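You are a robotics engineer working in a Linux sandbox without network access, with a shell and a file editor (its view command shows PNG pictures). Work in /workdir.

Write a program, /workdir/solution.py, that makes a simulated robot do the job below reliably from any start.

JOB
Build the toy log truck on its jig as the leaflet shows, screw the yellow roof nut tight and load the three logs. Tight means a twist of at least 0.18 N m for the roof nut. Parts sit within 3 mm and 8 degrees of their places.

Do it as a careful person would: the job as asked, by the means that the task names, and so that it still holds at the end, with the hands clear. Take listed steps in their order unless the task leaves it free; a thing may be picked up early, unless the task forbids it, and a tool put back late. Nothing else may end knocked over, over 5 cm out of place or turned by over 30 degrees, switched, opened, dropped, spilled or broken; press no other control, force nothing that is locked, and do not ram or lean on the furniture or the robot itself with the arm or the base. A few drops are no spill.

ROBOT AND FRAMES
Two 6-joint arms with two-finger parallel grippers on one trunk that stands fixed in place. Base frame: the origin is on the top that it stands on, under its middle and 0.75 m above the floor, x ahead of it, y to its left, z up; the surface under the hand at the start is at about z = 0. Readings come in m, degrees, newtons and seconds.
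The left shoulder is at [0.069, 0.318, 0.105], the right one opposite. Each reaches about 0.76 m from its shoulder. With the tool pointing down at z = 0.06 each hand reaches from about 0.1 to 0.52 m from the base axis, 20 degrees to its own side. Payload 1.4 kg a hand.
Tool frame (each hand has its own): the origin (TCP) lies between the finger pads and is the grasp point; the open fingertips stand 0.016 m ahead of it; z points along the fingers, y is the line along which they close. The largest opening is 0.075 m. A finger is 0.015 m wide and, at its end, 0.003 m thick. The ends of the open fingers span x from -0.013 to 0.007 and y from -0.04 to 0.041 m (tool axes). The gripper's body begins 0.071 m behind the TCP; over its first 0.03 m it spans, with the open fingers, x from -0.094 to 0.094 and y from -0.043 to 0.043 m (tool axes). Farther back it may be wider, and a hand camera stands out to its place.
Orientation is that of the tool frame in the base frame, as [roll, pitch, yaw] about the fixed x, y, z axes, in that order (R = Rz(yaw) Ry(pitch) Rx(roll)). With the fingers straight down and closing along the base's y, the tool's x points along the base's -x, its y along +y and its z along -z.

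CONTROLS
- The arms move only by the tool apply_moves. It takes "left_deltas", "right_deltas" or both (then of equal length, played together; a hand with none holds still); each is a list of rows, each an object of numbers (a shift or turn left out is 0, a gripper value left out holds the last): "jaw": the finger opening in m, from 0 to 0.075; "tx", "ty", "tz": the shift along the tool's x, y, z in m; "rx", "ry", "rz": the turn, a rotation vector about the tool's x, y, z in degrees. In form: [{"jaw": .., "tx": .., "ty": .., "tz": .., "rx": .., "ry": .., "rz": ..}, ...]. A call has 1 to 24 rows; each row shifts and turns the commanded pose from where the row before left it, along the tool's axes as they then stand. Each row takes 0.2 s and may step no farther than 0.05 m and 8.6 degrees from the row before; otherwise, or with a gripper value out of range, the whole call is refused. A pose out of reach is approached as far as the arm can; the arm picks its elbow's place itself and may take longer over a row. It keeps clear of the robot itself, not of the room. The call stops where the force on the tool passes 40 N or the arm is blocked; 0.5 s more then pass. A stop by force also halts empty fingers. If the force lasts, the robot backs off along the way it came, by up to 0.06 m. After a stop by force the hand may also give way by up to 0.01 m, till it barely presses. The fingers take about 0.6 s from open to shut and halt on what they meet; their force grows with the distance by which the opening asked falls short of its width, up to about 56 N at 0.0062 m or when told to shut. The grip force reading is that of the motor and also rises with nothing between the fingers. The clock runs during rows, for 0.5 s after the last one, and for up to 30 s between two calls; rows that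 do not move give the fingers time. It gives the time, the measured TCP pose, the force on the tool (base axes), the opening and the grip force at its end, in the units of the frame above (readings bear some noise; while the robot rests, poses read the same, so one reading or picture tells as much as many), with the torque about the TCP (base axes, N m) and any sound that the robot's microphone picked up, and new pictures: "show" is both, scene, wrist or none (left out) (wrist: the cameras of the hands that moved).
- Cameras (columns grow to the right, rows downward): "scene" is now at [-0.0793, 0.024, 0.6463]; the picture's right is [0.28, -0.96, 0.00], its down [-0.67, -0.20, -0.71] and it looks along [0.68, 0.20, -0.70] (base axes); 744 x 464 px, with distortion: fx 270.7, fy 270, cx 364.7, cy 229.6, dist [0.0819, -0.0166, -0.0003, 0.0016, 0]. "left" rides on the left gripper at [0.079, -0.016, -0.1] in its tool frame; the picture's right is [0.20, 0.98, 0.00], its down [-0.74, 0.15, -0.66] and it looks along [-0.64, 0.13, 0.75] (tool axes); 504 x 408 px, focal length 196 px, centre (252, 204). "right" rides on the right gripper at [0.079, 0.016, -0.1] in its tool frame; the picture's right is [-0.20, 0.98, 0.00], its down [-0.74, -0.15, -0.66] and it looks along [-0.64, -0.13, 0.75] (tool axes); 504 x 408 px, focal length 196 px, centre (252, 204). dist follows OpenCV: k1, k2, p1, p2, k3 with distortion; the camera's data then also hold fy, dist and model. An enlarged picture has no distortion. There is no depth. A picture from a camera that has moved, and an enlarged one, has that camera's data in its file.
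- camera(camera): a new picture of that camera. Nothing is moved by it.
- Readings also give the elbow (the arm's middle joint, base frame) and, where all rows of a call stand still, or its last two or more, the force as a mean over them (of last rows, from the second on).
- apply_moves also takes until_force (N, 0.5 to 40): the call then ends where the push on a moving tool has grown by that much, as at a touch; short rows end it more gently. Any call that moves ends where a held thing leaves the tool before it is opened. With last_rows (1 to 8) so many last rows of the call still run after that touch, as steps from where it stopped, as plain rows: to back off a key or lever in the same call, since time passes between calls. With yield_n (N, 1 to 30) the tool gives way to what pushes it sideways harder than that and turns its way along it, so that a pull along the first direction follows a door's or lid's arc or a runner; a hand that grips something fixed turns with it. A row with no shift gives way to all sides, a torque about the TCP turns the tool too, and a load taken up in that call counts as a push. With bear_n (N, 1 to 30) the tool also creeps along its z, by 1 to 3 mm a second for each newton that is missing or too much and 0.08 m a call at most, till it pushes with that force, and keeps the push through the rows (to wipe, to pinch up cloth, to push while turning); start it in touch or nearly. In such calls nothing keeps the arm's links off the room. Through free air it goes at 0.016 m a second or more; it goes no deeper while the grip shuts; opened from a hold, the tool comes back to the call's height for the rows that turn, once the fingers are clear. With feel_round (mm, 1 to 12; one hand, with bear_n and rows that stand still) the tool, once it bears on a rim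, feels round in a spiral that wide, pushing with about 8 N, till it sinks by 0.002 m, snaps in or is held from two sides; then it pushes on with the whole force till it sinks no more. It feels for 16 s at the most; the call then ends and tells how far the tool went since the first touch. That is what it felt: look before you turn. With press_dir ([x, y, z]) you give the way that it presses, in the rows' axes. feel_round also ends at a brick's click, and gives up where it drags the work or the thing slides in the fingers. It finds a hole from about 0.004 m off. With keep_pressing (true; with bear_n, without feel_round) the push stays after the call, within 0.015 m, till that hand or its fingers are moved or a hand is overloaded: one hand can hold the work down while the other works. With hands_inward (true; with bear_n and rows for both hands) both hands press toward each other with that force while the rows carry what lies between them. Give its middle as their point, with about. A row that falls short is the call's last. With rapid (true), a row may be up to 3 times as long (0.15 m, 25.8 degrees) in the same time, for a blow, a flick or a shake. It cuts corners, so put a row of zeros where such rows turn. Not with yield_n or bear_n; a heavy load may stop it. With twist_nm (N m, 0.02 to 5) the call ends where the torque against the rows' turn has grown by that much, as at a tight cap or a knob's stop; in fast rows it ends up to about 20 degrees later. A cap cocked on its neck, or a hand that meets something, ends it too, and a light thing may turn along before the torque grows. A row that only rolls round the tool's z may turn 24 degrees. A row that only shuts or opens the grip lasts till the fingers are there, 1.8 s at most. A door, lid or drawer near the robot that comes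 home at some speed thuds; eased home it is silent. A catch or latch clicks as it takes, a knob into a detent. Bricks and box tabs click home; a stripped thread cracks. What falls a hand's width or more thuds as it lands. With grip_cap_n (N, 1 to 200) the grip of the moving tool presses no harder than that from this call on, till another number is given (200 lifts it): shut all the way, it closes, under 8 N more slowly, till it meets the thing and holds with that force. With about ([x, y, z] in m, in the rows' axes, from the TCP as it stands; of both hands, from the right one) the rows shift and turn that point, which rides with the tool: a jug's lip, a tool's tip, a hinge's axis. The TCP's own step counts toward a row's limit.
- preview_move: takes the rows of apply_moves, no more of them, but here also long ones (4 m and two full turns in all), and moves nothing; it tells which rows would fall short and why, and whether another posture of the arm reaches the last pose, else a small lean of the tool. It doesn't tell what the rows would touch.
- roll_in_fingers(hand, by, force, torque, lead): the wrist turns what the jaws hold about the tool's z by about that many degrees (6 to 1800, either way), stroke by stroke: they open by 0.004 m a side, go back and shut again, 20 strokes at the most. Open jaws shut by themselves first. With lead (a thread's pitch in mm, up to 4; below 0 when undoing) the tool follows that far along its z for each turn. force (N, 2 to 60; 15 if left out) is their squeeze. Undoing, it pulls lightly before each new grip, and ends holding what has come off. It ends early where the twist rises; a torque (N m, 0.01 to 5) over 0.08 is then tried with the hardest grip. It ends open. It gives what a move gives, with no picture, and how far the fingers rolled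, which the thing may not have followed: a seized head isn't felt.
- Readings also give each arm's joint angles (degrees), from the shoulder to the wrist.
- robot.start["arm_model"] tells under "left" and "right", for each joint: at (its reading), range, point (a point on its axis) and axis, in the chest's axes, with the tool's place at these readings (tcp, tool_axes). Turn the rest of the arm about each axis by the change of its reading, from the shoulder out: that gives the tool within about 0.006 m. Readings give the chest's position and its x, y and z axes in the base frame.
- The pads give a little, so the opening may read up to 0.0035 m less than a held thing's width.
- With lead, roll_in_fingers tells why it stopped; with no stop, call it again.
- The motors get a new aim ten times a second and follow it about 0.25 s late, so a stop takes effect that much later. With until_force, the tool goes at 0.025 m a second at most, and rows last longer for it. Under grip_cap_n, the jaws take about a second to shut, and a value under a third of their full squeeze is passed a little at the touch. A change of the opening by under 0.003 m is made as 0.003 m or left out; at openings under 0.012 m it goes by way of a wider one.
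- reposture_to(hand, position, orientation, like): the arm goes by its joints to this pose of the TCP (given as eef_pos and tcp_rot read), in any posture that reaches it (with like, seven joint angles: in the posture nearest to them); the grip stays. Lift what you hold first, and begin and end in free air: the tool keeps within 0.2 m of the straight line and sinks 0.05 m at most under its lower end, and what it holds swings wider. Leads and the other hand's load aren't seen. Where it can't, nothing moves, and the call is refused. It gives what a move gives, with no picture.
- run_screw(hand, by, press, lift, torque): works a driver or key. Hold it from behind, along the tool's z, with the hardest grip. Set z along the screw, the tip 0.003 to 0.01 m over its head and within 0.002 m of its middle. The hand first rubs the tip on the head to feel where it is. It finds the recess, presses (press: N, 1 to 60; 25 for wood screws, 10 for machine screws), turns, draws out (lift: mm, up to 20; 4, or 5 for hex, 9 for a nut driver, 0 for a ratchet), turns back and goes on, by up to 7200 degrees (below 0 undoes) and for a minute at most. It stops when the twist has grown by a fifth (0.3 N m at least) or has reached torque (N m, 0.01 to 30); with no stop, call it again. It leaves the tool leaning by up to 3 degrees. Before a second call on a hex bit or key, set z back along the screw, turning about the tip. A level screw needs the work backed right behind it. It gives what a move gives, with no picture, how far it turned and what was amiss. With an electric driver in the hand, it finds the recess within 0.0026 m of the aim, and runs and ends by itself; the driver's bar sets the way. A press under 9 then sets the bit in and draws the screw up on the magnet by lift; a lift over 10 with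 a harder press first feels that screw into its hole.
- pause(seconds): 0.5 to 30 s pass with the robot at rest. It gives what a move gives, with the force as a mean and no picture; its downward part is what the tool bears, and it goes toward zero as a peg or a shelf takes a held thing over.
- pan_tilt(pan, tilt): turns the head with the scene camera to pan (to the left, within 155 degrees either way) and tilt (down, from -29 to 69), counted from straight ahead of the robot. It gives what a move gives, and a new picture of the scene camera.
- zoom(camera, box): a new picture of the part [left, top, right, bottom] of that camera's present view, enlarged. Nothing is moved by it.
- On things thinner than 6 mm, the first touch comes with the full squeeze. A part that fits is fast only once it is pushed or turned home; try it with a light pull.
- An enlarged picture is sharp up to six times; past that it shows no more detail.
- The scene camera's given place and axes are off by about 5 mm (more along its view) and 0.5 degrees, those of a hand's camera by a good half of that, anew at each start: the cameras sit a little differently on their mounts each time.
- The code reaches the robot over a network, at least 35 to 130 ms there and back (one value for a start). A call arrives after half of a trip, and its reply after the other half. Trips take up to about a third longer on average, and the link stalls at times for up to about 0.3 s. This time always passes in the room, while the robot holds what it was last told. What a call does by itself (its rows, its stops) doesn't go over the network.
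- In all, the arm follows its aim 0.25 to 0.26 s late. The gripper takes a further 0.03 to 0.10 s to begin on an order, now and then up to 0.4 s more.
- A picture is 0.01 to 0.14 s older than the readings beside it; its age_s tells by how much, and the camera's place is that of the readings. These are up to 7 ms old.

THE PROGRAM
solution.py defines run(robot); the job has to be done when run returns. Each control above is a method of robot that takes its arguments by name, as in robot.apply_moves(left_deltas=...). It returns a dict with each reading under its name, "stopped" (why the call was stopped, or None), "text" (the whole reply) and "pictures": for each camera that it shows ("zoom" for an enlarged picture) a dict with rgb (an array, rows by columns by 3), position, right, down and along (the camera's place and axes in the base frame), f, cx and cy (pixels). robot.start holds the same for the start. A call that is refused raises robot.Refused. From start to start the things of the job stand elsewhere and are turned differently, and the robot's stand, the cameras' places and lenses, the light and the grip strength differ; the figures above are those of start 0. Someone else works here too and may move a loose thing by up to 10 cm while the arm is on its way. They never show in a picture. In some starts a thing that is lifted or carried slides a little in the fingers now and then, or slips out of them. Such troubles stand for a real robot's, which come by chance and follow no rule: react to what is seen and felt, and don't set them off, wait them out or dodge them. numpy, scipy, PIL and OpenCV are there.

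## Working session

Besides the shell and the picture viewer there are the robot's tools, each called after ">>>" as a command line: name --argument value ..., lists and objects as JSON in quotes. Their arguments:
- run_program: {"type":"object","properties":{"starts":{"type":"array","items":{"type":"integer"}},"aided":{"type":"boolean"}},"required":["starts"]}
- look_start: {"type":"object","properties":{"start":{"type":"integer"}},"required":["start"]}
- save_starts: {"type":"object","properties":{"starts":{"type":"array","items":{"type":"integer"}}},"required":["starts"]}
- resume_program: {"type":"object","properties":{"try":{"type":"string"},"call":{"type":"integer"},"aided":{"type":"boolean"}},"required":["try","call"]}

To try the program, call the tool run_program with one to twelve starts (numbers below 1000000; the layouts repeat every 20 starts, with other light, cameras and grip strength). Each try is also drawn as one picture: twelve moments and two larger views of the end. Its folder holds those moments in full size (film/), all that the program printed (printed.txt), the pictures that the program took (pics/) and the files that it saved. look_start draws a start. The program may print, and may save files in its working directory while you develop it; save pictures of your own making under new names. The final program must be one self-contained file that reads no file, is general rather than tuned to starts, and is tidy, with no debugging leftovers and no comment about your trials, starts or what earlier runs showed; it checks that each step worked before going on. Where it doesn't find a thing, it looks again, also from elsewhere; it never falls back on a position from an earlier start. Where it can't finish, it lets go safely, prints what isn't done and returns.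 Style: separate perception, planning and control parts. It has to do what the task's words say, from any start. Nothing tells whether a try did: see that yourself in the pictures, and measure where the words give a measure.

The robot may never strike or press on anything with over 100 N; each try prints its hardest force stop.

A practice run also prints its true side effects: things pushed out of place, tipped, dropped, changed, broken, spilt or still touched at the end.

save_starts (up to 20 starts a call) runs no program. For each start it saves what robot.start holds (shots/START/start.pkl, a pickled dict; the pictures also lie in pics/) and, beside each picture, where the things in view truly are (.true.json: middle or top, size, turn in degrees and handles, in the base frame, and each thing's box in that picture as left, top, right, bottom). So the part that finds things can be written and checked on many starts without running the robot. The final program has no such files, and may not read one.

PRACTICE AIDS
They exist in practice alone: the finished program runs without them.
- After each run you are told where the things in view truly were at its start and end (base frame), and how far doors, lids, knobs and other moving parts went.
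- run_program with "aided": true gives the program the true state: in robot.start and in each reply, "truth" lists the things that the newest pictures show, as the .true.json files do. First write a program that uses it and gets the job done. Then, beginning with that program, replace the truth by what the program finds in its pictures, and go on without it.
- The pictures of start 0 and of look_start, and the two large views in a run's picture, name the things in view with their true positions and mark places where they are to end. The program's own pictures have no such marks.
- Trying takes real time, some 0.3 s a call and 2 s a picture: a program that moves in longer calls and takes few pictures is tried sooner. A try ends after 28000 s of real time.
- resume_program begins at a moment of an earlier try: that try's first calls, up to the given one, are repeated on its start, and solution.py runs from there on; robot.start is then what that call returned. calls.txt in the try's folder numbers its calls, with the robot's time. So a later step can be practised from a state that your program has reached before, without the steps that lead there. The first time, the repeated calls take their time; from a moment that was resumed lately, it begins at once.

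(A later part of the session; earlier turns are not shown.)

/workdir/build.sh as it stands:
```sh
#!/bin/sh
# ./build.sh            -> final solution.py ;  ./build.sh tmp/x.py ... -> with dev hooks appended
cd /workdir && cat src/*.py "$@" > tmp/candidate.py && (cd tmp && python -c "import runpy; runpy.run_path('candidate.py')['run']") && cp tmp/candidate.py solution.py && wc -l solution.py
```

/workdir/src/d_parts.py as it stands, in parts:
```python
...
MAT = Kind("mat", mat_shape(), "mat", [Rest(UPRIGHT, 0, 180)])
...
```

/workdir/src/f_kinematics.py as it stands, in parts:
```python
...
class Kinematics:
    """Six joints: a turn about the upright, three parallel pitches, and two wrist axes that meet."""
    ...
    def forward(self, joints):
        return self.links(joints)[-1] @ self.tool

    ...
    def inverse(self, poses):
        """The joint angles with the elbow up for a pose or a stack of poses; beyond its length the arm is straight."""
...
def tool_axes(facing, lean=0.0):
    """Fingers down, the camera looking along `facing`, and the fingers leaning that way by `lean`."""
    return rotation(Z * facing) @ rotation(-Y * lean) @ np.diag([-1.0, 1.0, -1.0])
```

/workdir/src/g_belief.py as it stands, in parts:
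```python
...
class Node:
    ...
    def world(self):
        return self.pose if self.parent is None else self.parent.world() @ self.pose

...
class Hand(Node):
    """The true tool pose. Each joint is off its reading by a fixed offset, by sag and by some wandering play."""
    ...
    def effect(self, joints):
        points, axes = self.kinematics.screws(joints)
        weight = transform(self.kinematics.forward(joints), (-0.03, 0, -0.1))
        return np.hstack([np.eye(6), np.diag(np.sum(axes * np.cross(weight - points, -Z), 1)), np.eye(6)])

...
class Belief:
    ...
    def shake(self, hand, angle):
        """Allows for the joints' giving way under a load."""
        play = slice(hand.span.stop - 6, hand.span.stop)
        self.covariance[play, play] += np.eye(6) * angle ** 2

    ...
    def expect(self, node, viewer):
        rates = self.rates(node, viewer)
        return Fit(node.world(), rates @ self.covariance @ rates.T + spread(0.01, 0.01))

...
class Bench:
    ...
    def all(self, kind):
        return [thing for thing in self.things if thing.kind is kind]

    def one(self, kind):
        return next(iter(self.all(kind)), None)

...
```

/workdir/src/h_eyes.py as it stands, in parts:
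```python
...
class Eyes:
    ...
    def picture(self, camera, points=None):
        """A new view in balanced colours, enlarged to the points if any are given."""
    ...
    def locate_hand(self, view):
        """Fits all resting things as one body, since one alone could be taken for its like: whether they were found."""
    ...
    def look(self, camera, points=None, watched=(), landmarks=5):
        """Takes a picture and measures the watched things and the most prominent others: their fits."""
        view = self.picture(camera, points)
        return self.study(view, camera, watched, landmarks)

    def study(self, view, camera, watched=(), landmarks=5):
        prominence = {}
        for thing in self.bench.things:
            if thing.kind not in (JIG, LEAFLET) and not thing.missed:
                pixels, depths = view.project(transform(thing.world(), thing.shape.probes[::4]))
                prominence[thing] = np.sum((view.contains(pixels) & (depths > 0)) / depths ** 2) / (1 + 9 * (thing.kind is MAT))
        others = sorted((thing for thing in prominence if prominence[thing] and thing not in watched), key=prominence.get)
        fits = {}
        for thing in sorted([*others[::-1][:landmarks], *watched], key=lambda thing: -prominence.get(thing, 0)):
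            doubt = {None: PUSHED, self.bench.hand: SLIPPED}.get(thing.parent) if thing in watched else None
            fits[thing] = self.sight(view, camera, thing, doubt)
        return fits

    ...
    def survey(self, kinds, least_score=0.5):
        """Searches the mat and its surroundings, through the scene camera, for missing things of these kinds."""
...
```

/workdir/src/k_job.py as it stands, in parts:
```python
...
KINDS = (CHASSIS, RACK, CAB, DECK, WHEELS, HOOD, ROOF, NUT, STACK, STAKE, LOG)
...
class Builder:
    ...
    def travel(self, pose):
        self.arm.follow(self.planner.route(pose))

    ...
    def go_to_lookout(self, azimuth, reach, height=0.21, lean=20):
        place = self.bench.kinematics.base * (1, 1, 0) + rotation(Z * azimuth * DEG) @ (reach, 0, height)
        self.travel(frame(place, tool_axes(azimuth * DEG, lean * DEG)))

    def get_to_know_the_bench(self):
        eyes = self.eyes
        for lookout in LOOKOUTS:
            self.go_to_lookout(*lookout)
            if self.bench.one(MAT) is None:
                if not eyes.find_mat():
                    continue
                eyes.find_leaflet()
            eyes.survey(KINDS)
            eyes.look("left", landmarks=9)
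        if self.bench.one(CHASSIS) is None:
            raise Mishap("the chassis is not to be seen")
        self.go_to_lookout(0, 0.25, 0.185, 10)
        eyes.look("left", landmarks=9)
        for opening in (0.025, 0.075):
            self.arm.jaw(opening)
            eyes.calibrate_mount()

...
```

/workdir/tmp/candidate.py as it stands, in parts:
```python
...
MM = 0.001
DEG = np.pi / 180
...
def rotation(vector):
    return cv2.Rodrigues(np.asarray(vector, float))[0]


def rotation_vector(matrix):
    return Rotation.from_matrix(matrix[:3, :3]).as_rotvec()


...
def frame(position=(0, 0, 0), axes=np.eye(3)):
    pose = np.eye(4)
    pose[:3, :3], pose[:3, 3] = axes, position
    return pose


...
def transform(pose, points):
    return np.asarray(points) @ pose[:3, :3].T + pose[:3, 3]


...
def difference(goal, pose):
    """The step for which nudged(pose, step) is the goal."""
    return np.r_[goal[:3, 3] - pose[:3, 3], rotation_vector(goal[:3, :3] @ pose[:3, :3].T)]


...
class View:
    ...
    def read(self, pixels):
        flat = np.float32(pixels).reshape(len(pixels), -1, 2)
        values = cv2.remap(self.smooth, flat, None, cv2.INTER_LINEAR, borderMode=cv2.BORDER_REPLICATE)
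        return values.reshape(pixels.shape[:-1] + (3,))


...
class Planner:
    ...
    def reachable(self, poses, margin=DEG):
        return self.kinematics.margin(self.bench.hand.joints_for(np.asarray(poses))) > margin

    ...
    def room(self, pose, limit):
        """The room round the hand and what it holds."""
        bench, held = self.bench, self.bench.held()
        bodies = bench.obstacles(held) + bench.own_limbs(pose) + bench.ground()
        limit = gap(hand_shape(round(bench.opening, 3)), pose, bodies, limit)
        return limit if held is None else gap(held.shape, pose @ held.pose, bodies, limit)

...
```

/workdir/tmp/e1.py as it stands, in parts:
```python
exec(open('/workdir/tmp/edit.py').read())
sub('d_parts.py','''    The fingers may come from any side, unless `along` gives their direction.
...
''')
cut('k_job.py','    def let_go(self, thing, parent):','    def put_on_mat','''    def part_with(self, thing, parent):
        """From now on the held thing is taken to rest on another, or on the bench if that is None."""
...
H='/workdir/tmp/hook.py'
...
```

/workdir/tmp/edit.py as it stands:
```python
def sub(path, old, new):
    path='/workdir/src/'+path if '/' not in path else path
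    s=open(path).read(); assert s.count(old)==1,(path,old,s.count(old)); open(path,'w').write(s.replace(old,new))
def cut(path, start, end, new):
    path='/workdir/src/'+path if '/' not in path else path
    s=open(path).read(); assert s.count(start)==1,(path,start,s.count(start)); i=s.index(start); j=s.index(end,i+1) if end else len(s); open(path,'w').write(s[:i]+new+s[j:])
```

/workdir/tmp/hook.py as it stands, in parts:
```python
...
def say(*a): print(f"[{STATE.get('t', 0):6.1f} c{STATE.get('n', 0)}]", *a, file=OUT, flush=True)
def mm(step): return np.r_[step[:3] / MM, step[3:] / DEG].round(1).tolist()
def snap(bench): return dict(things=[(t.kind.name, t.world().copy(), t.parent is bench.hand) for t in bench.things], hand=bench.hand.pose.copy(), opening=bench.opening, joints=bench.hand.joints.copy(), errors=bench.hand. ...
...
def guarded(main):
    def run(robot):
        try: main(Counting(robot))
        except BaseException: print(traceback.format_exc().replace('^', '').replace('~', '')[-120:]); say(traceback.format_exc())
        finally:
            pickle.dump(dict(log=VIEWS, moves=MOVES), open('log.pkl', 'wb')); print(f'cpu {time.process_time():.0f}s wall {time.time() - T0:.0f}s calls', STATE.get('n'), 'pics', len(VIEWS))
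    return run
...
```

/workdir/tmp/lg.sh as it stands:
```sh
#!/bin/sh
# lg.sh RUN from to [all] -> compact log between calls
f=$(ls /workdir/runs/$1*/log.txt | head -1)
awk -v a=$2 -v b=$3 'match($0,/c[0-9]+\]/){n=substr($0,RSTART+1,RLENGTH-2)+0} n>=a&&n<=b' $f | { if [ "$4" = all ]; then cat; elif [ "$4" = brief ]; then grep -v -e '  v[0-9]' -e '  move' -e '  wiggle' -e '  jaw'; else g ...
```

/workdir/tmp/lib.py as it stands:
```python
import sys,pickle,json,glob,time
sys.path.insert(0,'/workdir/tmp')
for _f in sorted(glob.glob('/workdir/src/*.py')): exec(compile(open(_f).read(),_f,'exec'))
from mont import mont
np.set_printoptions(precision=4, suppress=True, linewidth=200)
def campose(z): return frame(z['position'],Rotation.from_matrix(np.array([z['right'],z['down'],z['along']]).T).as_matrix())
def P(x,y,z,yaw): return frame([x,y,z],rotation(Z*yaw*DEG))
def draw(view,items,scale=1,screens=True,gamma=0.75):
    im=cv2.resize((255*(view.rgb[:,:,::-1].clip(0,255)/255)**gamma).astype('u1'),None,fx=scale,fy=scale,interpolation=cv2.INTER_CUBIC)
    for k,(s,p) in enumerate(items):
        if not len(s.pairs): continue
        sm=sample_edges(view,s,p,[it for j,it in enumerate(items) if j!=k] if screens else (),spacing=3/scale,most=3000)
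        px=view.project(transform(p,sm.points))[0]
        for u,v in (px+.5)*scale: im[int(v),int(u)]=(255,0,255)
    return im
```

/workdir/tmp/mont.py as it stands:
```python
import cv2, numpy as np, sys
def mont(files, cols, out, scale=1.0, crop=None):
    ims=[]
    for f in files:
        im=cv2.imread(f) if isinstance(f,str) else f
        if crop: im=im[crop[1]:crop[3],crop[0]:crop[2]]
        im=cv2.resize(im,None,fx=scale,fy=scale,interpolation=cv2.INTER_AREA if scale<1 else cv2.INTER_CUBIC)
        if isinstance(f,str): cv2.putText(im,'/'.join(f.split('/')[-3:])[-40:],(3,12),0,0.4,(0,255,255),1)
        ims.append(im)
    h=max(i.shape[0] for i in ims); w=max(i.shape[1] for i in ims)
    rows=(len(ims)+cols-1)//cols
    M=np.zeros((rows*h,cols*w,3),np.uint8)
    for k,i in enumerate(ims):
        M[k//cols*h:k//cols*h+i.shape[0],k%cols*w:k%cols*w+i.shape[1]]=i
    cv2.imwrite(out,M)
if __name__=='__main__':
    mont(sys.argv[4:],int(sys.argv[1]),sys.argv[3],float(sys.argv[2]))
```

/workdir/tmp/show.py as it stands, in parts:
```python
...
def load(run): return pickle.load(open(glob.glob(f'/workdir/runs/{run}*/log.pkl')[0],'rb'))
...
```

```bash
cd /workdir && for s in 8 9 10 4 0; do echo == $s; W=230 tmp/lg.sh 021_start$s/ 0 40 all 2>/dev/null| head -0; f=runs/021_start$s/log.txt; grep -n -e 'left' -e 'move' $f | head -9 | cut -c1-260; done; python - <<'E'
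import pickle,numpy as np
np.set_printoptions(precision=4,suppress=True,linewidth=200)
for s in (0,4,8,9,10):
    st=pickle.load(open(f'/workdir/shots/{s}/start.pkl','rb'))
    print(s,st['chest position'],st['chest axes'],st['left_eef_pos'],st['left_tcp_rot'],st['left_joint angles'])
    m=st['arm_model']['left']; print(np.array(m['point']).ravel(), m['at'], m['tcp'])
E
```

```text
== 8
1:[   4.2 c1]     move 51 (144,620,209) face 75 lean 20 miss [1.1, -1.2, 0.9, 0.3, 0.0, 0.1] F [1.3, 2.8, 2.2] Mz 0.08  
26:[   4.2 c12]   v8 left f196 deck 0.64/148 d56.3,5.8; hood 0.29/109 d1.2,0.3; roof 0.29/70 d1.5,0.2; mat 0.02/26 d0.0,0.0
27:[  44.5 c14]     move 65 (327,31,212) face -45 lean 20 miss [1.5, -0.3, -2.2, 0.2, 0.3, -0.3] F [-7.2, 5.6, -6.8] Mz 0.03  
34:[  44.5 c19]   v13 left f196 log 0.72/70 d29.3,2.0; log 0.15/56 d0.8,0.2; log 0.01/48 d0.0,0.0; stake 0.39/15 d4.5,0.7; stake 0.06/78 d1.5,0.3; exhau 0.01/27 d0.0,0.0; stake 0.01/17 d0.0,0.0; stake 0.16/23 d2.9,0.4; mat 0.19/45 d1.7,0.5
35:[  52.2 c20]     move 33 (401,331,211) face 5 lean 21 miss [-2.4, -1.3, -1.2, -0.4, 0.7, 0.1] F [7.3, 1.0, 5.5] Mz 0.0  
40:[  52.2 c25]   v18 left f196 chass 0.04/334 d2.5,0.4; wheel 0.00/22 d0.0,0.0; cab 0.23/124 d18.2,2.1; exhau 0.01/48 d0.2,0.0; deck 0.12/91 d3.8,0.5; hood 0.08/86 d7.5,0.7; roof 0.37/37 d45.1,3.6
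41:[  54.9 c26]     move 17 (310,301,185) face 0 lean 10 miss [-0.2, -0.9, -0.2, 0.0, 0.2, -0.2] F [4.7, 1.4, 3.2] Mz -0.03  
42:[  54.9 c27]   v19 left f196 wheel 0.09/127 d1.6,0.2; roof  0.00/20 d0.0,0.0; stake 0.37/29 d5.2,1.8; wheel 0.05/49 d3.4,0.3; stake 0.67/26 d13.8,6.7; stake 0.09/19 d0.1,0.0; roof 0.38/30 d30.9,2.6
87:[  84.5 c37]     move 67 (230,692,106) face 90 lean 10 miss [-3.9, 1.8, -5.1, -0.3, 0.9, 0.9] F [0.0, 2.6, 1.2] Mz -0.01  
== 9
1:[   4.4 c1]     move 51 (147,618,211) face 75 lean 20 miss [-1.9, 0.4, -0.8, 0.3, -0.1, 0.3] F [1.7, 7.5, 4.8] Mz -0.01  
26:[   4.4 c12]   v8 left f196 deck 0.92/190 d44.6,5.9; hood 0.72/112 d0.4,0.5; roof 0.81/69 d0.2,0.1; mat 0.52/32 d0.8,0.2
27:[  43.9 c14]     move 64 (332,33,212) face -44 lean 21 miss [-2.9, -1.7, -1.9, 0.5, 0.3, -0.6] F [4.2, -4.1, 5.5] Mz 0.05  
34:[  43.9 c19]   v13 left f196 log 0.24/76 d22.4,1.9; log 0.53/61 d35.9,2.5; log 0.02/51 d0.1,0.0; stake 0.00/17 d0.0,0.0; stake 0.03/76 d1.3,0.3; stake 0.03/18 d0.0,0.0; mat 0.07/57 d0.4,0.1; stake 0.01/24 d0.0,0.0
35:[  51.5 c20]     move 34 (402,333,209) face 5 lean 20 miss [-3.0, -3.6, 1.0, -0.8, 0.3, -0.1] F [1.0, 0.0, 0.8] Mz -0.01  
40:[  51.5 c25]   v18 left f196 chass 0.15/299 d7.7,1.2; cab 0.28/165 d13.8,1.6; wheel 0.05/55 d15.5,1.8; deck 0.36/128 d22.5,2.7; exhau 0.19/31 d4.4,0.6; hood 0.30/83 d30.1,2.9; roof 0.39/60 d33.9,3.0
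41:[  53.9 c26]     move 17 (312,300,185) face 0 lean 10 miss [-1.6, -0.0, -0.0, -0.3, 0.1, -0.5] F [1.8, 1.0, 1.7] Mz 0.01  
42:[  53.9 c27]   v19 left f196 wheel 0.31/52 d21.5,2.2; stake 0.60/23 d25.4,8.4; deck 0.24/151 d19.2,1.9; cab 0.16/111 d1.7,0.2; log 0.22/11 d1.0,0.2; stake 0.15/21 d0.7,0.3; exhau 0.05/24 d2.8,0.6; stake 0.06/19 d0.4,0.1; hood 0.31/68 d19.0,1.7
83:[  76.4 c37]     move 56 (228,613,108) face 91 lean 2 miss [-1.7, -1.3, -6.6, -0.9, 1.4, -0.1] F [-0.9, 0.8, 2.1] Mz -0.04  
== 10
1:[   4.3 c1]     move 51 (146,618,207) face 75 lean 20 miss [-0.6, 0.5, 3.0, 0.3, -0.1, 0.3] F [0.4, -0.5, 0.3] Mz -0.01  
26:[   4.3 c12]   v8 left f196 deck 0.92/193 d53.5,7.0; roof 0.79/74 d1.2,0.2; hood 0.73/115 d0.5,0.1; mat 0.56/35 d0.5,0.1
27:[  45.5 c14]     move 66 (333,33,212) face -45 lean 20 miss [-3.9, -1.8, -2.4, 0.2, 0.2, -0.4] F [-5.8, 5.2, -5.4] Mz -0.01  
34:[  45.5 c19]   v13 left f196 log 0.48/72 d27.0,2.3; log 0.45/56 d6.4,0.6; log 0.00/47 d0.0,0.0; stake 0.12/20 d0.1,0.1; stake 0.12/79 d2.0,0.2; stake 0.01/18 d0.1,0.0; stake 0.20/19 d3.6,0.1; mat 0.15/56 d4.0,0.4
35:[  53.3 c20]     move 33 (400,328,211) face 5 lean 21 miss [-0.9, 1.2, -0.9, -0.3, 0.6, 0.2] F [-0.2, -0.1, -1.3] Mz -0.03  
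40:[  53.3 c25]   v18 left f196 chass 0.11/337 d7.4,0.7; wheel 0.04/31 d0.6,0.1; deck 0.11/131 d2.1,0.3; cab 0.35/121 d8.3,1.0; exhau 0.35/29 d12.5,1.5; hood 0.31/87 d23.8,2.5; roof 0.40/60 d28.3,2.5
41:[  56.2 c26]     move 16 (313,301,186) face 1 lean 10 miss [-2.6, -1.0, -1.1, 0.0, 0.2, -0.5] F [1.8, 1.0, 1.5] Mz 0.01  
42:[  56.2 c27]   v19 left f196 wheel 0.25/138 d23.1,2.6; roof  0.01/30 d0.0,0.0; stake 0.47/21 d2.4,2.5; wheel 0.05/64 d1.4,0.1; stake 0.59/25 d8.4,0.8; cab 0.27/48 d17.1,1.5; log 0.03/14 d0.0,0.0; stake 0.04/22 d0.3,0.0; exhau 0.04/22 d0.1,0.0
81:[  88.5 c36]     move 4 (308,300,230) face 0 lean 13 miss [-0.9, 1.2, -1.4, 0.2, 0.6, 0.1] F [-1.1, 1.0, -1.6] Mz -0.02  
== 4
1:[   4.2 c1]     move 50 (146,618,209) face 75 lean 20 miss [-0.3, 1.1, 1.3, 0.2, -0.1, -0.0] F [0.1, 0.3, -0.7] Mz -0.02  
26:[   4.2 c12]   v8 left f196 deck 0.91/163 d12.0,1.4; roof 0.81/91 d2.5,0.4; hood 0.73/52 d1.2,0.3; mat 0.51/43 d0.6,0.1
27:[  44.3 c14]     move 67 (329,33,213) face -45 lean 20 miss [-0.6, -1.3, -3.1, 0.4, 0.1, 0.2] F [0.2, 1.1, -1.0] Mz -0.02  
34:[  44.3 c19]   v13 left f196 log 0.79/51 d11.4,0.9; log 0.72/62 d1.0,0.2; log 0.64/51 d0.6,0.1; stake 0.34/18 d0.5,0.2; stake 0.43/69 d2.0,0.4; stake 0.33/19 d0.6,0.3; exhau 0.76/21 d0.4,0.7; mat 0.84/64 d0.8,0.2
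35:[  51.7 c20]     move 34 (397,331,206) face 6 lean 19 miss [1.2, -1.5, 3.8, -0.0, -0.8, -0.7] F [1.9, -0.8, 1.0] Mz 0.04  
40:[  51.7 c25]   v18 left f196 chass 0.70/329 d3.4,0.2; wheel 0.69/38 d0.8,0.1; cab 0.77/159 d0.3,0.1; deck 0.78/144 d1.6,0.3; hood 0.64/83 d0.3,0.1; roof 0.75/65 d0.6,0.2; mat 0.71/128 d0.1,0.1
41:[  54.2 c26]     move 16 (312,300,187) face 0 lean 10 miss [-2.5, 0.5, -1.8, -0.1, 0.5, -0.2] F [2.0, 0.2, 1.4] Mz -0.04  
42:[  54.2 c27]   v19 left f196 chass 0.69/339 d1.2,0.4; wheel 0.64/132 d0.7,0.1; wheel 0.58/54 d0.1,0.0; log 0.72/37 d0.9,0.1; roof  0.89/16 d0.4,1.3; cab 0.74/96 d0.0,0.0; deck 0.84/147 d0.1,0.0; stake 0.67/129 d1.3,0.1; stake 0.97/14 d0.3,0.2
69:[  63.1 c33]     move 41 (228,527,99) face 89 lean 0 miss [2.2, 0.1, 1.7, 0.3, 0.1, 0.6] F [-1.7, -2.7, -0.4] Mz -0.06  
== 0
1:[   3.7 c1]     move 31 (146,618,209) face 75 lean 20 miss [-0.3, 0.5, 1.3, 0.3, -0.2, 0.2] F [0.7, 2.0, 1.5] Mz 0.01  
26:[   3.7 c12]   v8 left f196 deck 0.87/173 d20.3,2.7; roof 0.78/84 d0.8,0.2; cab 0.91/46 d0.4,0.1; mat 0.81/43 d0.9,0.2
27:[  43.4 c14]     move 66 (330,31,211) face -44 lean 21 miss [-1.4, 0.0, -0.7, 0.4, 0.3, -0.5] F [-1.7, 2.1, -1.9] Mz -0.03  
34:[  43.4 c19]   v13 left f196 log 0.84/40 d11.1,1.1; log 0.83/67 d1.9,0.3; log 0.83/54 d0.4,0.2; exhau 0.73/41 d1.8,0.3; stake 0.69/24 d1.3,1.9; stake 0.94/65 d0.2,0.1; stake 0.47/21 d0.5,1.0; mat 0.85/62 d0.0,0.0
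35:[  51.6 c20]     move 34 (399,329,209) face 5 lean 19 miss [-0.5, 0.5, 0.8, 0.3, -0.6, 0.3] F [2.4, -0.8, 1.7] Mz 0.02  
40:[  51.6 c25]   v18 left f196 chass 0.72/286 d2.7,0.3; exhau 0.76/49 d0.9,0.3; deck 0.90/129 d1.7,0.2; wheel 0.52/10 d0.1,0.0; cab 0.83/94 d0.4,0.1; hood 0.64/77 d0.3,0.3; roof 0.78/74 d0.1,0.1; mat 0.72/121 d0.1,0.1
41:[  54.1 c26]     move 17 (312,301,187) face 0 lean 10 miss [-2.3, -0.9, -1.6, 0.2, 0.2, -0.4] F [1.8, 0.2, 0.3] Mz -0.05  
42:[  54.1 c27]   v19 left f196 chass 0.69/340 d2.2,0.4; wheel 0.64/120 d0.1,0.0; roof  0.91/24 d0.2,0.6; log 0.71/38 d0.3,0.0; deck 0.84/144 d0.2,0.0; stake 0.98/15 d0.1,0.3; stake 0.71/125 d0.9,0.0; stake 0.85/24 d0.7,0.9; exhau 0.80/31 d0.2,0.9
69:[  63.2 c33]     move 42 (221,525,103) face 89 lean 0 miss [1.0, 3.3, -1.8, -0.1, 0.1, 0.6] F [1.4, 0.8, 2.0] Mz 0.02  
0 [0.0, 0.0, 0.1054] [[1.0, 0.0, 0.0], [0.0, 1.0, 0.0], [0.0, 0.0, 1.0]] [0.1881, 0.6293, 0.1091] [179.0, 0.0, -179.8] [-62.2, 21.3, 0.0, 82.9, 75.0, 90.5, -62.0]
[ 0.06    0.3    -0.0409  0.0694  0.3177  0.      0.0694  0.3177  0.      0.114   0.4024  0.246   0.2317  0.6255  0.2443  0.2506  0.6615  0.1709  0.2322  0.6272  0.135 ] [-62.2, 21.27, 0.0, 82.88, 74.96, 90.46, -61.96] [0.1882, 0.6292, 0.004]
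4 [-0.0001, 0.0002, 0.1051] [[1.0, 0.0, 0.0], [0.0, 1.0, 0.0], [0.0, 0.0, 1.0]] [0.3962, 0.2965, 0.1111] [-179.8, -1.7, -180.0] [0.4, 25.8, 0.0, 76.3, 79.6, 89.8, 0.5]
[ 0.06    0.3    -0.0409  0.08    0.2998  0.      0.08    0.2998  0.      0.1949  0.299   0.2377  0.4471  0.2971  0.2449  0.4844  0.2969  0.1697  0.4438  0.297   0.1356] [0.42, 25.81, 0.0, 76.33, 79.56, 89.77, 0.47] [0.396, 0.2965, 0.006]
8 [0.0, -0.0002, 0.1051] [[1.0, 0.0, 0.0], [0.0, 1.0, 0.0], [0.0, 0.0, 1.0]] [0.3985, 0.2969, 0.1086] [-179.8, -1.2, -179.9] [0.4, 25.9, 0.0, 76.6, 78.6, 89.8, 0.5]
[ 0.06    0.3    -0.0409  0.08    0.2998  0.      0.08    0.2998  0.      0.1953  0.2991  0.2375  0.4475  0.2975  0.2428  0.4855  0.2973  0.168   0.4452  0.2975  0.1336] [0.36, 25.91, 0.0, 76.65, 78.65, 89.83, 0.46] [0.3985, 0.297, 0.0035]
9 [0.0, 0.0001, 0.1052] [[1.0, 0.0, 0.0], [0.0, 1.0, 0.0], [0.0, 0.0, 1.0]] [0.3975, 0.296, 0.1012] [-179.7, -1.3, 179.8] [0.5, 25.8, 0.0, 78.5, 77.0, 89.7, 0.3]
[ 0.06    0.3    -0.0409  0.08    0.2998  0.      0.08    0.2998  0.      0.1948  0.2989  0.2378  0.447   0.2969  0.2354  0.4849  0.2966  0.1605  0.4446  0.2967  0.1261] [0.46, 25.78, 0.0, 78.52, 76.99, 89.66, 0.31] [0.3976, 0.2961, -0.0038]
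10 [0.0001, -0.0, 0.105] [[1.0, 0.0, 0.0], [0.0, 1.0, 0.0], [0.0, 0.0, 1.0]] [0.3966, 0.2966, 0.1004] [-179.8, -1.4, -180.0] [0.4, 25.7, 0.0, 78.9, 76.9, 89.8, 0.4]
[ 0.06    0.3    -0.0409  0.08    0.2998  0.      0.08    0.2998  0.      0.1944  0.299   0.238   0.4466  0.2972  0.2345  0.4842  0.2969  0.1595  0.4439  0.2971  0.1252] [0.42, 25.68, 0.0, 78.88, 76.88, 89.77, 0.38] [0.3966, 0.2966, -0.0046]
```

```bash
cd /workdir && cp -r src backup/src_1130 && python - <<'E'
exec(open('/workdir/tmp/edit.py').read())
sub('h_eyes.py','''    def study(self, view, camera, watched=(), landmarks=5):
''','''    def take_bearings(self):
        """Finds where the hand truly is from a wide view of the bench: the view, or None if that fails."""
        view = self.picture("left")
        if not self.locate_hand(view):
            return None
        self.study(view, "left", landmarks=9)
        return view

    def study(self, view, camera, watched=(), landmarks=5):
''')
sub('k_job.py','''            eyes.survey(KINDS)
            eyes.look("left", landmarks=9)
''','''            eyes.survey(KINDS)
            eyes.take_bearings()
''')
sub('k_job.py','''        self.go_to_lookout(0, 0.25, 0.185, 10)
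        eyes.look("left", landmarks=9)
''','''        self.go_to_lookout(0, 0.25, 0.185, 10)
        eyes.take_bearings()
''')
E
cat > tmp/x_err.py <<'E'

def main(robot):
    b = Builder(robot); b.get_to_know_the_bench(); data = []
    rng = np.random.default_rng(1); base = b.bench.kinematics.base * (1, 1, 0)
    n = 0
    while n < 26:
        az, r, h, face, lean = rng.uniform(-70, 75), rng.uniform(.2, .42), rng.uniform(.15, .24), rng.uniform(-110, 110), rng.uniform(-10, 35)
        place = base + rotation(Z * az * DEG) @ (r, 0, h)
        pose = frame(place, tool_axes((az + face) * DEG, lean * DEG))
        if not b.planner.reachable([pose], 5 * DEG).all() or b.planner.room(pose, .03) < .03 or place[0] < .2 or place[0] > .45: continue
        try: b.travel(pose)
        except Mishap: continue
        n += 1; b.belief.shake(b.hand, 1.0 * DEG); p0 = b.hand.pose.copy()
        v = b.eyes.take_bearings()
        if v is not None:
            sd = np.sqrt(np.diag(b.belief.expect(b.hand, b.bench.one(MAT)).spread))
            data.append(dict(q=b.hand.joints.copy(), cam=b.bench.cameras['left'].world(), hand=b.hand.pose.copy(), sd=sd, p0=p0, mount=b.bench.cameras['left'].pose.copy()))
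        say('BEARING', v is not None, mm(difference(b.hand.pose, p0)))
    pickle.dump(dict(data=data, kin=vars(b.bench.kinematics), things=snap(b.bench)['things']), open('err.pkl', 'wb'))
run = guarded(main)
E
./build.sh tmp/hook.py tmp/x_err.py
```

```text
2402 solution.py
```

>>> run_program --starts '[8,9,10]'

```text
start 8: the program ran to its end; ended at 167 s after 85 calls; force stops 0; side effects: none; picture: runs/022_start8/film.png
truly, at the start (base frame, m): wheel set middle [0.262, 0.529, 0.035], turned -90.0 degrees; wheel set middle [0.262, 0.614, 0.035], turned -90.0 degrees; wheel set middle [0.262, 0.699, 0.035], turned -90.0 degrees; truck deck middle [0.381, 0.714, 0.019], turned 97.0 degrees; truck cab middle [0.427, 0.503, 0.043], turned 157.0 degrees; truck hood middle [0.472, 0.631, 0.025], turned -90.0 degrees; cab roof middle [0.472, 0.732, 0.019], turned -90.0 degrees; exhaust stack middle [0.485, 0.053, 0.033], turned 94.0 degrees; load stake middle [0.247, 0.08, 0.039], turned -90.0 degrees; load stake middle [0.297, 0.08, 0.039], turned -90.0 degrees; load stake middle [0.347, 0.08, 0.039], turned -90.0 degrees; load stake middle [0.397, 0.08, 0.039], turned -90.0 degrees; toy log middle [0.267, -0.032, 0.02], turned -146.0 degrees; toy log middle [0.337, -0.032, 0.02], turned -146.0 degrees; toy log middle [0.407, -0.032, 0.02], turned -144.0 degrees; truck chassis middle [0.342, 0.332, 0.08], turned -90.0 degrees
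truly, at the end (base frame, m): wheel set middle [0.262, 0.529, 0.035], turned -90.0 degrees; wheel set middle [0.262, 0.614, 0.035], turned -90.0 degrees; wheel set middle [0.262, 0.699, 0.035], turned -90.0 degrees; truck deck middle [0.381, 0.714, 0.019], turned 97.0 degrees; truck cab middle [0.427, 0.503, 0.043], turned 157.0 degrees; truck hood middle [0.472, 0.631, 0.025], turned -90.0 degrees; cab roof middle [0.472, 0.732, 0.019], turned -90.0 degrees; exhaust stack middle [0.485, 0.053, 0.033], turned 94.0 degrees; load stake middle [0.247, 0.08, 0.039], turned -90.0 degrees; load stake middle [0.297, 0.08, 0.039], turned -90.0 degrees; load stake middle [0.347, 0.08, 0.039], turned -90.0 degrees; load stake middle [0.397, 0.08, 0.039], turned -90.0 degrees; toy log middle [0.267, -0.032, 0.02], turned -146.0 degrees; toy log middle [0.337, -0.032, 0.02], turned -146.0 degrees; toy log middle [0.407, -0.032, 0.02], turned -144.0 degrees; roof nut middle [0.217, 0.367, 0.022], turned -109.0 degrees
cpu 56s wall 191s calls 85 pics 48

start 9: the program ran to its end; ended at 164 s after 85 calls; force stops 0; side effects: none; picture: runs/022_start9/film.png
truly, at the start (base frame, m): wheel set middle [0.262, 0.529, 0.035], turned -90.0 degrees; wheel set middle [0.262, 0.614, 0.035], turned -90.0 degrees; wheel set middle [0.262, 0.699, 0.035], turned -90.0 degrees; truck deck middle [0.377, 0.631, 0.019], turned -90.0 degrees; truck cab middle [0.451, 0.337, 0.043], turned 78.0 degrees; truck hood middle [0.472, 0.631, 0.025], turned -90.0 degrees; cab roof middle [0.475, 0.748, 0.019], turned -172.0 degrees; exhaust stack middle [0.468, 0.273, 0.033], turned -108.0 degrees; load stake middle [0.247, 0.08, 0.039], turned -90.0 degrees; load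 stake middle [0.297, 0.08, 0.039], turned -90.0 degrees; load stake middle [0.347, 0.08, 0.039], turned -90.0 degrees; load stake middle [0.397, 0.08, 0.039], turned -90.0 degrees; toy log middle [0.267, -0.032, 0.02], turned -158.0 degrees; toy log middle [0.337, -0.032, 0.02], turned -158.0 degrees; toy log middle [0.407, -0.032, 0.02], turned -157.0 degrees; roof nut middle [0.222, 0.026, 0.022], turned 23.0 degrees
truly, at the end (base frame, m): wheel set middle [0.262, 0.529, 0.035], turned -90.0 degrees; wheel set middle [0.262, 0.614, 0.035], turned -90.0 degrees; wheel set middle [0.262, 0.699, 0.035], turned -90.0 degrees; truck deck middle [0.377, 0.631, 0.019], turned -90.0 degrees; truck cab middle [0.451, 0.337, 0.043], turned 78.0 degrees; truck hood middle [0.472, 0.631, 0.025], turned -90.0 degrees; cab roof middle [0.475, 0.748, 0.019], turned -172.0 degrees; exhaust stack middle [0.468, 0.273, 0.033], turned -108.0 degrees; load stake middle [0.247, 0.08, 0.039], turned -90.0 degrees; load stake middle [0.297, 0.08, 0.039], turned -90.0 degrees; load stake middle [0.347, 0.08, 0.039], turned -90.0 degrees; load stake middle [0.397, 0.08, 0.039], turned -90.0 degrees; toy log middle [0.267, -0.032, 0.02], turned -158.0 degrees; toy log middle [0.337, -0.032, 0.02], turned -158.0 degrees; toy log middle [0.407, -0.032, 0.02], turned -157.0 degrees; roof nut middle [0.222, 0.026, 0.022], turned 23.0 degrees
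cpu 56s wall 183s calls 85 pics 48

start 10: the program ran to its end; ended at 167 s after 85 calls; force stops 0; side effects: none; picture: runs/022_start10/film.png
truly, at the start (base frame, m): wheel set middle [0.262, 0.529, 0.035], turned -90.0 degrees; wheel set middle [0.262, 0.614, 0.035], turned -90.0 degrees; wheel set middle [0.262, 0.699, 0.035], turned -90.0 degrees; truck deck middle [0.377, 0.631, 0.019], turned -90.0 degrees; truck cab middle [0.492, 0.503, 0.043], turned -108.0 degrees; truck hood middle [0.472, 0.631, 0.025], turned -90.0 degrees; cab roof middle [0.472, 0.732, 0.019], turned -90.0 degrees; exhaust stack middle [0.501, 0.308, 0.033], turned -134.0 degrees; load stake middle [0.247, 0.08, 0.039], turned -90.0 degrees; load stake middle [0.297, 0.08, 0.039], turned -90.0 degrees; load stake middle [0.347, 0.08, 0.039], turned -90.0 degrees; load stake middle [0.397, 0.08, 0.039], turned -90.0 degrees; toy log middle [0.267, -0.032, 0.02], turned -157.0 degrees; toy log middle [0.337, -0.032, 0.02], turned -157.0 degrees; toy log middle [0.407, -0.032, 0.02], turned -156.0 degrees; roof nut middle [0.24, 0.317, 0.022], turned -40.0 degrees
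truly, at the end (base frame, m): wheel set middle [0.262, 0.529, 0.035], turned -90.0 degrees; wheel set middle [0.262, 0.614, 0.035], turned -90.0 degrees; wheel set middle [0.262, 0.699, 0.035], turned -90.0 degrees; truck deck middle [0.377, 0.631, 0.019], turned -90.0 degrees; truck cab middle [0.492, 0.503, 0.043], turned -108.0 degrees; truck hood middle [0.472, 0.631, 0.025], turned -90.0 degrees; cab roof middle [0.472, 0.732, 0.019], turned -90.0 degrees; exhaust stack middle [0.501, 0.308, 0.033], turned -134.0 degrees; load stake middle [0.247, 0.08, 0.039], turned -90.0 degrees; load stake middle [0.297, 0.08, 0.039], turned -90.0 degrees; load stake middle [0.347, 0.08, 0.039], turned -90.0 degrees; load stake middle [0.397, 0.08, 0.039], turned -90.0 degrees; toy log middle [0.267, -0.032, 0.02], turned -157.0 degrees; toy log middle [0.337, -0.032, 0.02], turned -157.0 degrees; toy log middle [0.407, -0.032, 0.02], turned -156.0 degrees; roof nut middle [0.24, 0.317, 0.022], turned -40.0 degrees
cpu 56s wall 187s calls 85 pics 48
```

```bash
cd /workdir && for s in 8 9 10; do echo == $s; grep -e ' left ' runs/022_start$s/log.txt | head -4 | cut -c1-200;  grep BEARING runs/022_start$s/log.txt | sed -E 's/.*BEARING //' | tr -d ' ' | tr '\n' ' '; echo; done
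cat > tmp/t_fit.py <<'E'
exec(open('/workdir/tmp/lib.py').read())
import sys
from scipy.optimize import least_squares
for run in sys.argv[1:]:
    d=pickle.load(open(glob.glob(f'/workdir/runs/{run}*/err.pkl')[0],'rb'))
    k=Kinematics.__new__(Kinematics); vars(k).update(d['kin']); D=d['data']
    Q=np.array([e['q'] for e in D]); H=[e['hand'] for e in D]
    E=np.array([k.inverse(h) for h in H])-Q
    print(run,len(D),'mean',(E.mean(0)/DEG).round(1),'sd',(E.std(0)/DEG).round(2), 'q sd',(Q.std(0)/DEG).round(0))
    h=Hand(k,H[0]); S=np.array([np.diag(h.effect(q)[:,6:12]) for q in Q])
    def resid(p,feats,world):
        out=[]
        W=frame(p[-6:-3],rotation(p[-3:])) if world else np.eye(4)
        for i,(q,hp) in enumerate(zip(Q,H)):
            e=sum(f[i]*p[6*j:6*j+6] for j,f in enumerate(feats))
            out.append(difference(W@k.forward(q+e),hp)/np.r_[[MM]*3,[.3*DEG]*3])
        return np.r_[np.ravel(out),p/(5*DEG)]
    one=np.ones_like(Q)
    for name,feats in dict(off=[one],sag=[one,S],slope=[one,S,Q-Q.mean(0)],sincos=[one,S,np.sin(Q),np.cos(Q)],sc2=[one,S,np.sin(Q),np.cos(Q),np.sin(2*Q),np.cos(2*Q)]).items():
      for world in (0,1):
        r=least_squares(resid,np.zeros(6*len(feats)+6),args=(feats,world))
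        R=r.fun[:6*len(Q)].reshape(-1,6)
        print(' ',name,world,'rms mm %.2f deg %.2f'%(np.sqrt((R[:,:3]**2).mean()),.3*np.sqrt((R[:,3:]**2).mean())), (r.x[:-6]/DEG).round(1).tolist() if name in('slope','sincos') and world else '', np.r_[r.x[-6:-3]/MM,r.x[-3:]/DEG].round(1) if world and name=='slope' else '')
E
python tmp/t_fit.py 022_start8 022_start9 022_start10
```

```text
== 8
[   4.1 c12]   v8 left f196 wheel 0.66/75 d2.9,0.3; deck 0.82/172 d2.2,0.7; hood 0.72/110 d0.9,0.2; roof 0.75/75 d0.6,0.1; mat 0.73/28 d0.3,0.1
[  44.7 c19]   v13 left f196 log 0.80/65 d0.4,0.1; log 0.84/40 d0.9,0.3; log 0.73/53 d0.5,0.1; stake 0.74/22 d0.4,0.7; stake 0.75/22 d0.2,0.3; stake 0.91/65 d0.3,0.1; stake 0.93/16 d0.4,0.1; exhau 0.7
[  52.9 c25]   v18 left f196 chass 0.76/240 d0.2,0.0; cab 0.79/128 d0.1,0.1; exhau 0.72/46 d0.7,2.3; hood 0.70/91 d0.4,0.1; roof 0.77/83 d0.4,0.1; deck 0.90/76 d0.3,0.1; mat 0.70/126 d0.1,0.0
[  55.6 c27]   v19 left f196 chass 0.67/341 d0.3,0.1; wheel 0.59/106 d0.3,0.0; log 0.71/41 d0.5,0.0; stake 0.80/26 d0.4,0.7; cab 0.75/122 d0.3,0.1; stake 0.76/127 d0.8,0.0; stake 0.78/22 d0.3,0.6; sta
True[-0.7,1.3,-1.3,-0.9,-0.2,-0.3] True[-0.7,2.9,0.6,-0.4,-0.2,0.1] True[2.0,-1.0,-0.6,0.7,-1.0,-0.0] True[2.3,4.2,1.7,0.9,-0.8,-0.0] True[-0.3,1.9,-0.1,0.0,-0.6,-0.2] True[2.2,-3.5,0.1,-0.4,-0.4,-0.1] True[4.8,1.2,1.4,0.6,-0.9,0.0] True[2.5,-0.4,-0.9,0.6,-0.8,0.1] True[2.8,1.6,0.2,0.7,-0.8,-0.0] True[1.3,1.1,1.0,0.4,-0.5,-0.2] True[5.5,5.0,-1.0,0.9,-0.7,-0.2] True[-0.4,-0.4,-1.4,-0.7,-0.3,-0.1] True[3.9,-0.9,0.3,-0.3,-0.5,0.0] True[0.6,-1.8,0.3,-0.3,-0.4,-0.0] True[1.5,-2.5,0.0,-0.4,-0.7,-0.2] True[1.7,-1.5,0.7,-0.5,-0.2,-0.1] True[3.6,1.6,0.3,0.6,-0.6,0.0] True[0.9,-1.1,0.6,0.4,-0.7,-0.4] True[0.9,1.7,-0.1,0.3,-0.6,-0.1] True[4.6,4.0,-1.6,0.6,-0.7,-0.0] True[4.7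,-3.7,-0.7,-0.6,-0.7,-0.3] True[2.8,3.3,0.5,0.8,-0.6,-0.0] True[1.4,-1.0,-2.3,-0.4,0.1,-0.5] True[0.3,-1.8,-0.5,-0.6,-0.3,0.1] True[0.4,1.9,2.7,0.2,-0.3,0.1] True[1.1,-1.8,0.9,0.0,-0.4,-0.0] 
== 9
[   4.4 c12]   v8 left f196 wheel 0.62/122 d0.7,1.1; deck 0.76/199 d0.9,0.2; hood 0.72/112 d0.3,0.2; roof 0.80/69 d0.5,0.3; mat 0.53/31 d0.2,0.0
[  43.2 c19]   v13 left f196 log 0.81/64 d0.5,0.0; log 0.88/39 d0.7,0.2; log 0.76/52 d1.3,0.2; stake 0.86/20 d0.1,0.2; stake 0.87/65 d0.7,0.2; mat 0.90/67 d0.3,0.1
[  51.5 c25]   v18 left f196 chass 0.80/204 d0.4,0.1; cab 0.76/173 d0.2,0.1; exhau 0.86/34 d0.1,1.0; deck 0.68/99 d0.8,0.1; hood 0.65/97 d0.3,0.1; roof 0.83/64 d0.6,0.1; mat 0.73/124 d0.1,0.0
[  54.2 c27]   v19 left f196 chass 0.68/342 d0.3,0.1; wheel 0.61/102 d0.3,0.0; log 0.74/39 d0.4,0.0; cab 0.72/118 d0.2,0.1; deck 0.74/135 d0.4,0.1; stake 0.76/128 d0.8,0.1; wheel 0.54/26 d0.1,0.0; sta
True[1.9,-3.3,2.3,-0.2,-0.1,-0.2] True[-0.4,0.4,3.7,0.3,-0.2,0.3] True[1.6,5.5,-3.4,1.3,-0.4,-0.1] True[3.0,4.4,-1.1,1.4,-0.5,-0.1] True[0.1,1.1,-1.1,0.5,-0.4,-0.2] True[-0.3,0.6,0.6,0.0,0.1,0.1] True[0.9,6.5,1.0,0.7,-0.3,-0.0] True[2.2,4.3,-2.4,1.1,-0.3,0.1] True[2.9,4.6,-1.9,1.2,-0.5,-0.1] True[1.0,0.4,-0.4,0.5,-0.3,-0.3] True[1.5,4.4,-2.6,1.2,-0.4,-0.2] True[1.4,-3.5,-0.1,-0.4,-0.4,-0.1] True[0.8,-1.9,0.8,-0.4,-0.3,-0.0] True[-0.6,1.4,1.2,0.1,-0.2,0.1] True[0.7,0.1,-0.5,-0.1,-0.3,-0.3] True[1.3,-3.5,0.4,-0.4,-0.3,-0.2] True[3.8,3.7,-1.8,1.1,-0.4,-0.1] True[1.3,3.0,-0.5,0.8,-0.2,-0.3] True[0.7,-0.1,-0.6,0.4,-0.2,-0.3] True[1.6,3.9,-3.4,1.2,-0.2,-0.0] True[-0.4,-2.0,1.2,-0.6,-0.5,-0.1] True[1.2,2.8,-1.1,0.8,-0.3,-0.1] True[0.6,-1.7,1.2,0.0,-0.2,-0.2] True[1.2,-1.7,-0.1,-0.2,-0.4,-0.1] True[0.3,1.6,2.4,0.4,-0.4,0.0] True[-0.2,1.8,-0.2,0.4,-0.1,0.1] 
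== 10
[   4.3 c12]   v8 left f196 wheel 0.60/165 d6.6,1.4; deck 0.90/195 d2.6,1.0; hood 0.65/115 d1.4,0.2; roof 0.77/74 d1.5,0.4; mat 0.39/34 d0.3,0.1
[  43.8 c19]   v13 left f196 log 0.78/67 d0.6,0.1; log 0.77/54 d1.1,0.1; log 0.70/30 d0.6,0.3; stake 0.78/21 d0.4,0.1; stake 0.81/62 d0.9,0.2; stake 0.75/20 d0.2,0.0; mat 0.91/64 d0.3,0.1
[  52.5 c25]   v18 left f196 chass 0.74/308 d2.2,0.1; cab 0.79/127 d1.1,0.1; deck 0.87/110 d0.4,0.0; exhau 0.78/28 d0.5,1.9; hood 0.68/92 d0.2,0.2; roof 0.76/72 d0.3,0.1; mat 0.79/115 d0.3,0.1
[  55.2 c27]   v19 left f196 chass 0.70/337 d0.6,0.1; wheel 0.63/109 d0.4,0.1; log 0.71/38 d0.6,0.0; wheel 0.56/37 d0.2,0.1; deck 0.90/140 d0.1,0.0; roof  0.96/13 d0.1,0.3; stake 0.75/122 d0.9,0.1; st
True[2.2,-5.2,1.0,0.4,-0.5,0.1] True[0.3,-0.1,3.0,0.3,-0.1,0.4] True[2.9,6.4,-4.0,0.4,-0.3,0.2] True[6.0,5.6,-0.6,0.6,-0.5,0.1] True[1.3,0.6,-2.3,0.3,-0.7,0.1] True[-1.1,-1.6,0.3,-0.1,0.1,-0.0] True[3.4,5.8,0.8,0.3,-0.3,0.3] True[4.0,4.2,-2.2,0.4,-0.2,0.3] True[5.4,4.0,-1.0,0.7,-0.2,0.2] True[2.7,-0.0,-0.7,0.2,-0.3,-0.0] True[4.0,3.8,-1.9,0.4,-0.3,0.1] True[1.0,-4.8,-0.4,0.0,-0.1,0.1] True[0.5,-3.1,0.3,-0.1,-0.0,0.1] True[-0.1,0.6,-0.1,0.1,-0.2,0.3] True[0.9,-1.2,-0.8,-0.1,-0.1,-0.1] True[1.6,-3.5,-0.2,-0.2,-0.2,0.1] True[5.7,3.2,-0.5,0.5,-0.2,0.2] True[2.4,1.9,0.0,0.2,-0.1,-0.4] True[1.6,1.2,0.5,0.5,-0.2,-0.1] True[3.4,3.4,-3.2,0.4,-0.0,0.0] True[-0.5,-2.4,0.8,-0.4,-0.3,0.1] True[2.9,2.3,-1.1,0.3,-0.2,0.1] True[0.8,-2.1,0.5,0.1,-0.2,-0.1] True[0.7,-2.4,-0.5,-0.1,-0.2,-0.0] True[1.5,1.7,1.4,0.2,-0.4,0.2] True[-0.1,1.2,-0.6,0.2,-0.1,0.1] 
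022_start8 26 mean [-0.1  0.5 -0.4  3.2  0.7 -1. ] sd [0.48 0.32 0.43 0.3  0.72 0.51] q sd [36. 12. 12.  4. 15. 57.]
  off 0 rms mm 2.23 deg 0.46  
  off 1 rms mm 1.54 deg 0.17  
  sag 0 rms mm 2.24 deg 0.45  
  sag 1 rms mm 1.40 deg 0.16  
  slope 0 rms mm 1.45 deg 0.53  
  slope 1 rms mm 1.15 deg 0.23 [-0.1, 0.5, -0.6, 4.0, 0.7, -0.9, 0.0, 0.7, 0.8, -0.2, 0.6, 0.1, -0.1, 0.2, -0.1, -1.2, -1.1, 0.1] [ 9.  -0.7 -4.6 -0.1 -1.4 -0. ]
  sincos 0 rms mm 1.45 deg 0.49  
  sincos 1 rms mm 1.12 deg 0.23 [-0.3, 0.3, -0.9, 0.9, 0.3, -0.9, 0.0, 0.6, 0.9, -0.0, 0.8, 0.0, 0.0, 0.3, 0.3, 2.8, 0.4, 0.1, 0.5, 0.2, 0.1, 2.0, 1.1, -0.0] 
  sc2 0 rms mm 1.44 deg 0.49  
  sc2 1 rms mm 1.10 deg 0.23  
022_start9 26 mean [-0.6  0.8  0.6  3.9 -0.4 -0.6] sd [0.32 0.28 0.51 0.31 0.53 0.38] q sd [36. 12. 12.  4. 15. 58.]
  off 0 rms mm 2.07 deg 0.39  
  off 1 rms mm 0.96 deg 0.15  
  sag 0 rms mm 1.98 deg 0.37  
  sag 1 rms mm 0.93 deg 0.14  
  slope 0 rms mm 1.36 deg 0.42  
  slope 1 rms mm 0.81 deg 0.13 [-0.4, 1.0, 2.0, 3.5, -0.8, -0.7, -0.0, -2.4, 1.0, 1.8, 11.6, 0.1, 0.1, 1.1, 0.0, -0.1, 0.7, 0.0] [ 9.9  0.7 -0.9  0.3 -1.1  0.3]
  sincos 0 rms mm 1.33 deg 0.40  
  sincos 1 rms mm 0.79 deg 0.13 [-0.3, 1.3, 0.5, 2.4, -1.0, -0.7, 0.0, -2.1, 1.0, 1.8, 11.4, 0.1, 0.0, 1.1, 1.5, 1.1, 0.2, 0.0, -0.2, -0.4, -0.0, 0.4, -0.7, -0.0] 
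  sc2 0 rms mm 1.29 deg 0.39  
  sc2 1 rms mm 0.78 deg 0.13  
022_start10 26 mean [-0.8  1.   0.4  4.6 -1.1  1.1] sd [0.7  0.42 0.6  0.37 0.2  0.71] q sd [36. 12. 12.  4. 15. 57.]
  off 0 rms mm 2.62 deg 0.21  
  off 1 rms mm 1.35 deg 0.13  
  sag 0 rms mm 2.52 deg 0.22  
  sag 1 rms mm 1.31 deg 0.12  
  slope 0 rms mm 1.58 deg 0.35  
  slope 1 rms mm 1.23 deg 0.14 [-0.6, 0.6, 1.6, 4.7, -1.3, 1.0, 0.0, -1.8, -0.1, 0.5, 8.3, 0.0, -0.0, 0.9, -0.1, -0.8, 0.6, 0.0] [ 9.9 -0.8 -1.5  0.2 -0.5  0.4]
  sincos 0 rms mm 1.52 deg 0.33  
  sincos 1 rms mm 1.20 deg 0.14 [-0.5, 2.2, -0.3, 3.3, -2.3, 1.1, 0.0, -1.7, -0.4, 0.4, 8.0, 0.0, -0.0, 0.9, 1.9, 1.2, 0.9, 0.0, -0.2, -1.6, 0.2, 1.3, -0.5, -0.2] 
  sc2 0 rms mm 1.46 deg 0.34  
  sc2 1 rms mm 1.16 deg 0.15  
```

```bash
cd /workdir && cat > tmp/t_fit2.py <<'E'
exec(open('/workdir/tmp/lib.py').read())
import sys
for run in sys.argv[1:]:
    d=pickle.load(open(glob.glob(f'/workdir/runs/{run}*/err.pkl')[0],'rb'))
    K={k.name:k for k in list(globals().values()) if isinstance(k,Kind)}
    print(run,' '.join(f"{n[:5]}{(transform(p,K[n].shape.middle)/MM).round(1)}" for n,p,h in d['things'] if n in('mat','chassis','wheel set','stake','log')))
    print([ (n,(rotation_vector(p)/DEG).round(2)) for n,p,h in d['things'] if n=='mat'], 'mount',(d['data'][-1]['mount'][:3,3]/MM).round(1))
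E
python tmp/t_fit2.py 022_start8 022_start9 022_start10
```

```text
022_start8 mat[343.  331.9   5.5] chass[333.5 334.5  79.6] wheel[252.8 531.2  35.1] stake[338.9  82.3  38.9] stake[288.9  82.1  38.8] stake[388.6  82.5  38.9] stake[338.9  82.3  38.8] log[329.1 -29.7  19.9] log[258.9 -30.   19.6] log[398.9 -29.5  19.8] wheel[252.4 701.4  35. ] wheel[252.5 616.3  35.2]
[('mat', array([0.  , 0.  , 0.17]))] mount [  80.8  -17.7 -103.1]
022_start9 mat[333.9 329.9   5.5] chass[324.5 332.1  79.6] wheel[241.3 527.8  35.1] stake[282.5  79.4  38.9] stake[282.5  79.4  38.8] stake[332.5  80.2  38.9] stake[232.4  78.7  38.9] log[394.1 -31.   19.8] log[324.2 -32.1  19.9] log[253.7 -33.   19.7] wheel[239.9 612.9  35.2] wheel[238.6 697.9  35.1]
[('mat', array([ 0.01, -0.  ,  0.85]))] mount [  78.5  -16.5 -100.9]
022_start10 mat[332.8 330.6   5.5] chass[323.6 333.1  79.7] wheel[241.5 529.5  35.1] stake[280.4  80.4  38.8] stake[330.3  80.9  38.9] stake[230.3  80.   38.8] stake[380.2  81.3  38.9] log[321.2 -31.4  19.8] log[391.1 -30.8  19.7] log[251.1 -31.6  20. ] wheel[240.8 614.4  35.2] wheel[240.2 699.4  34.9]
[('mat', array([ 0.  , -0.01,  0.51]))] mount [ 81.  -17.2 -96.8]
```

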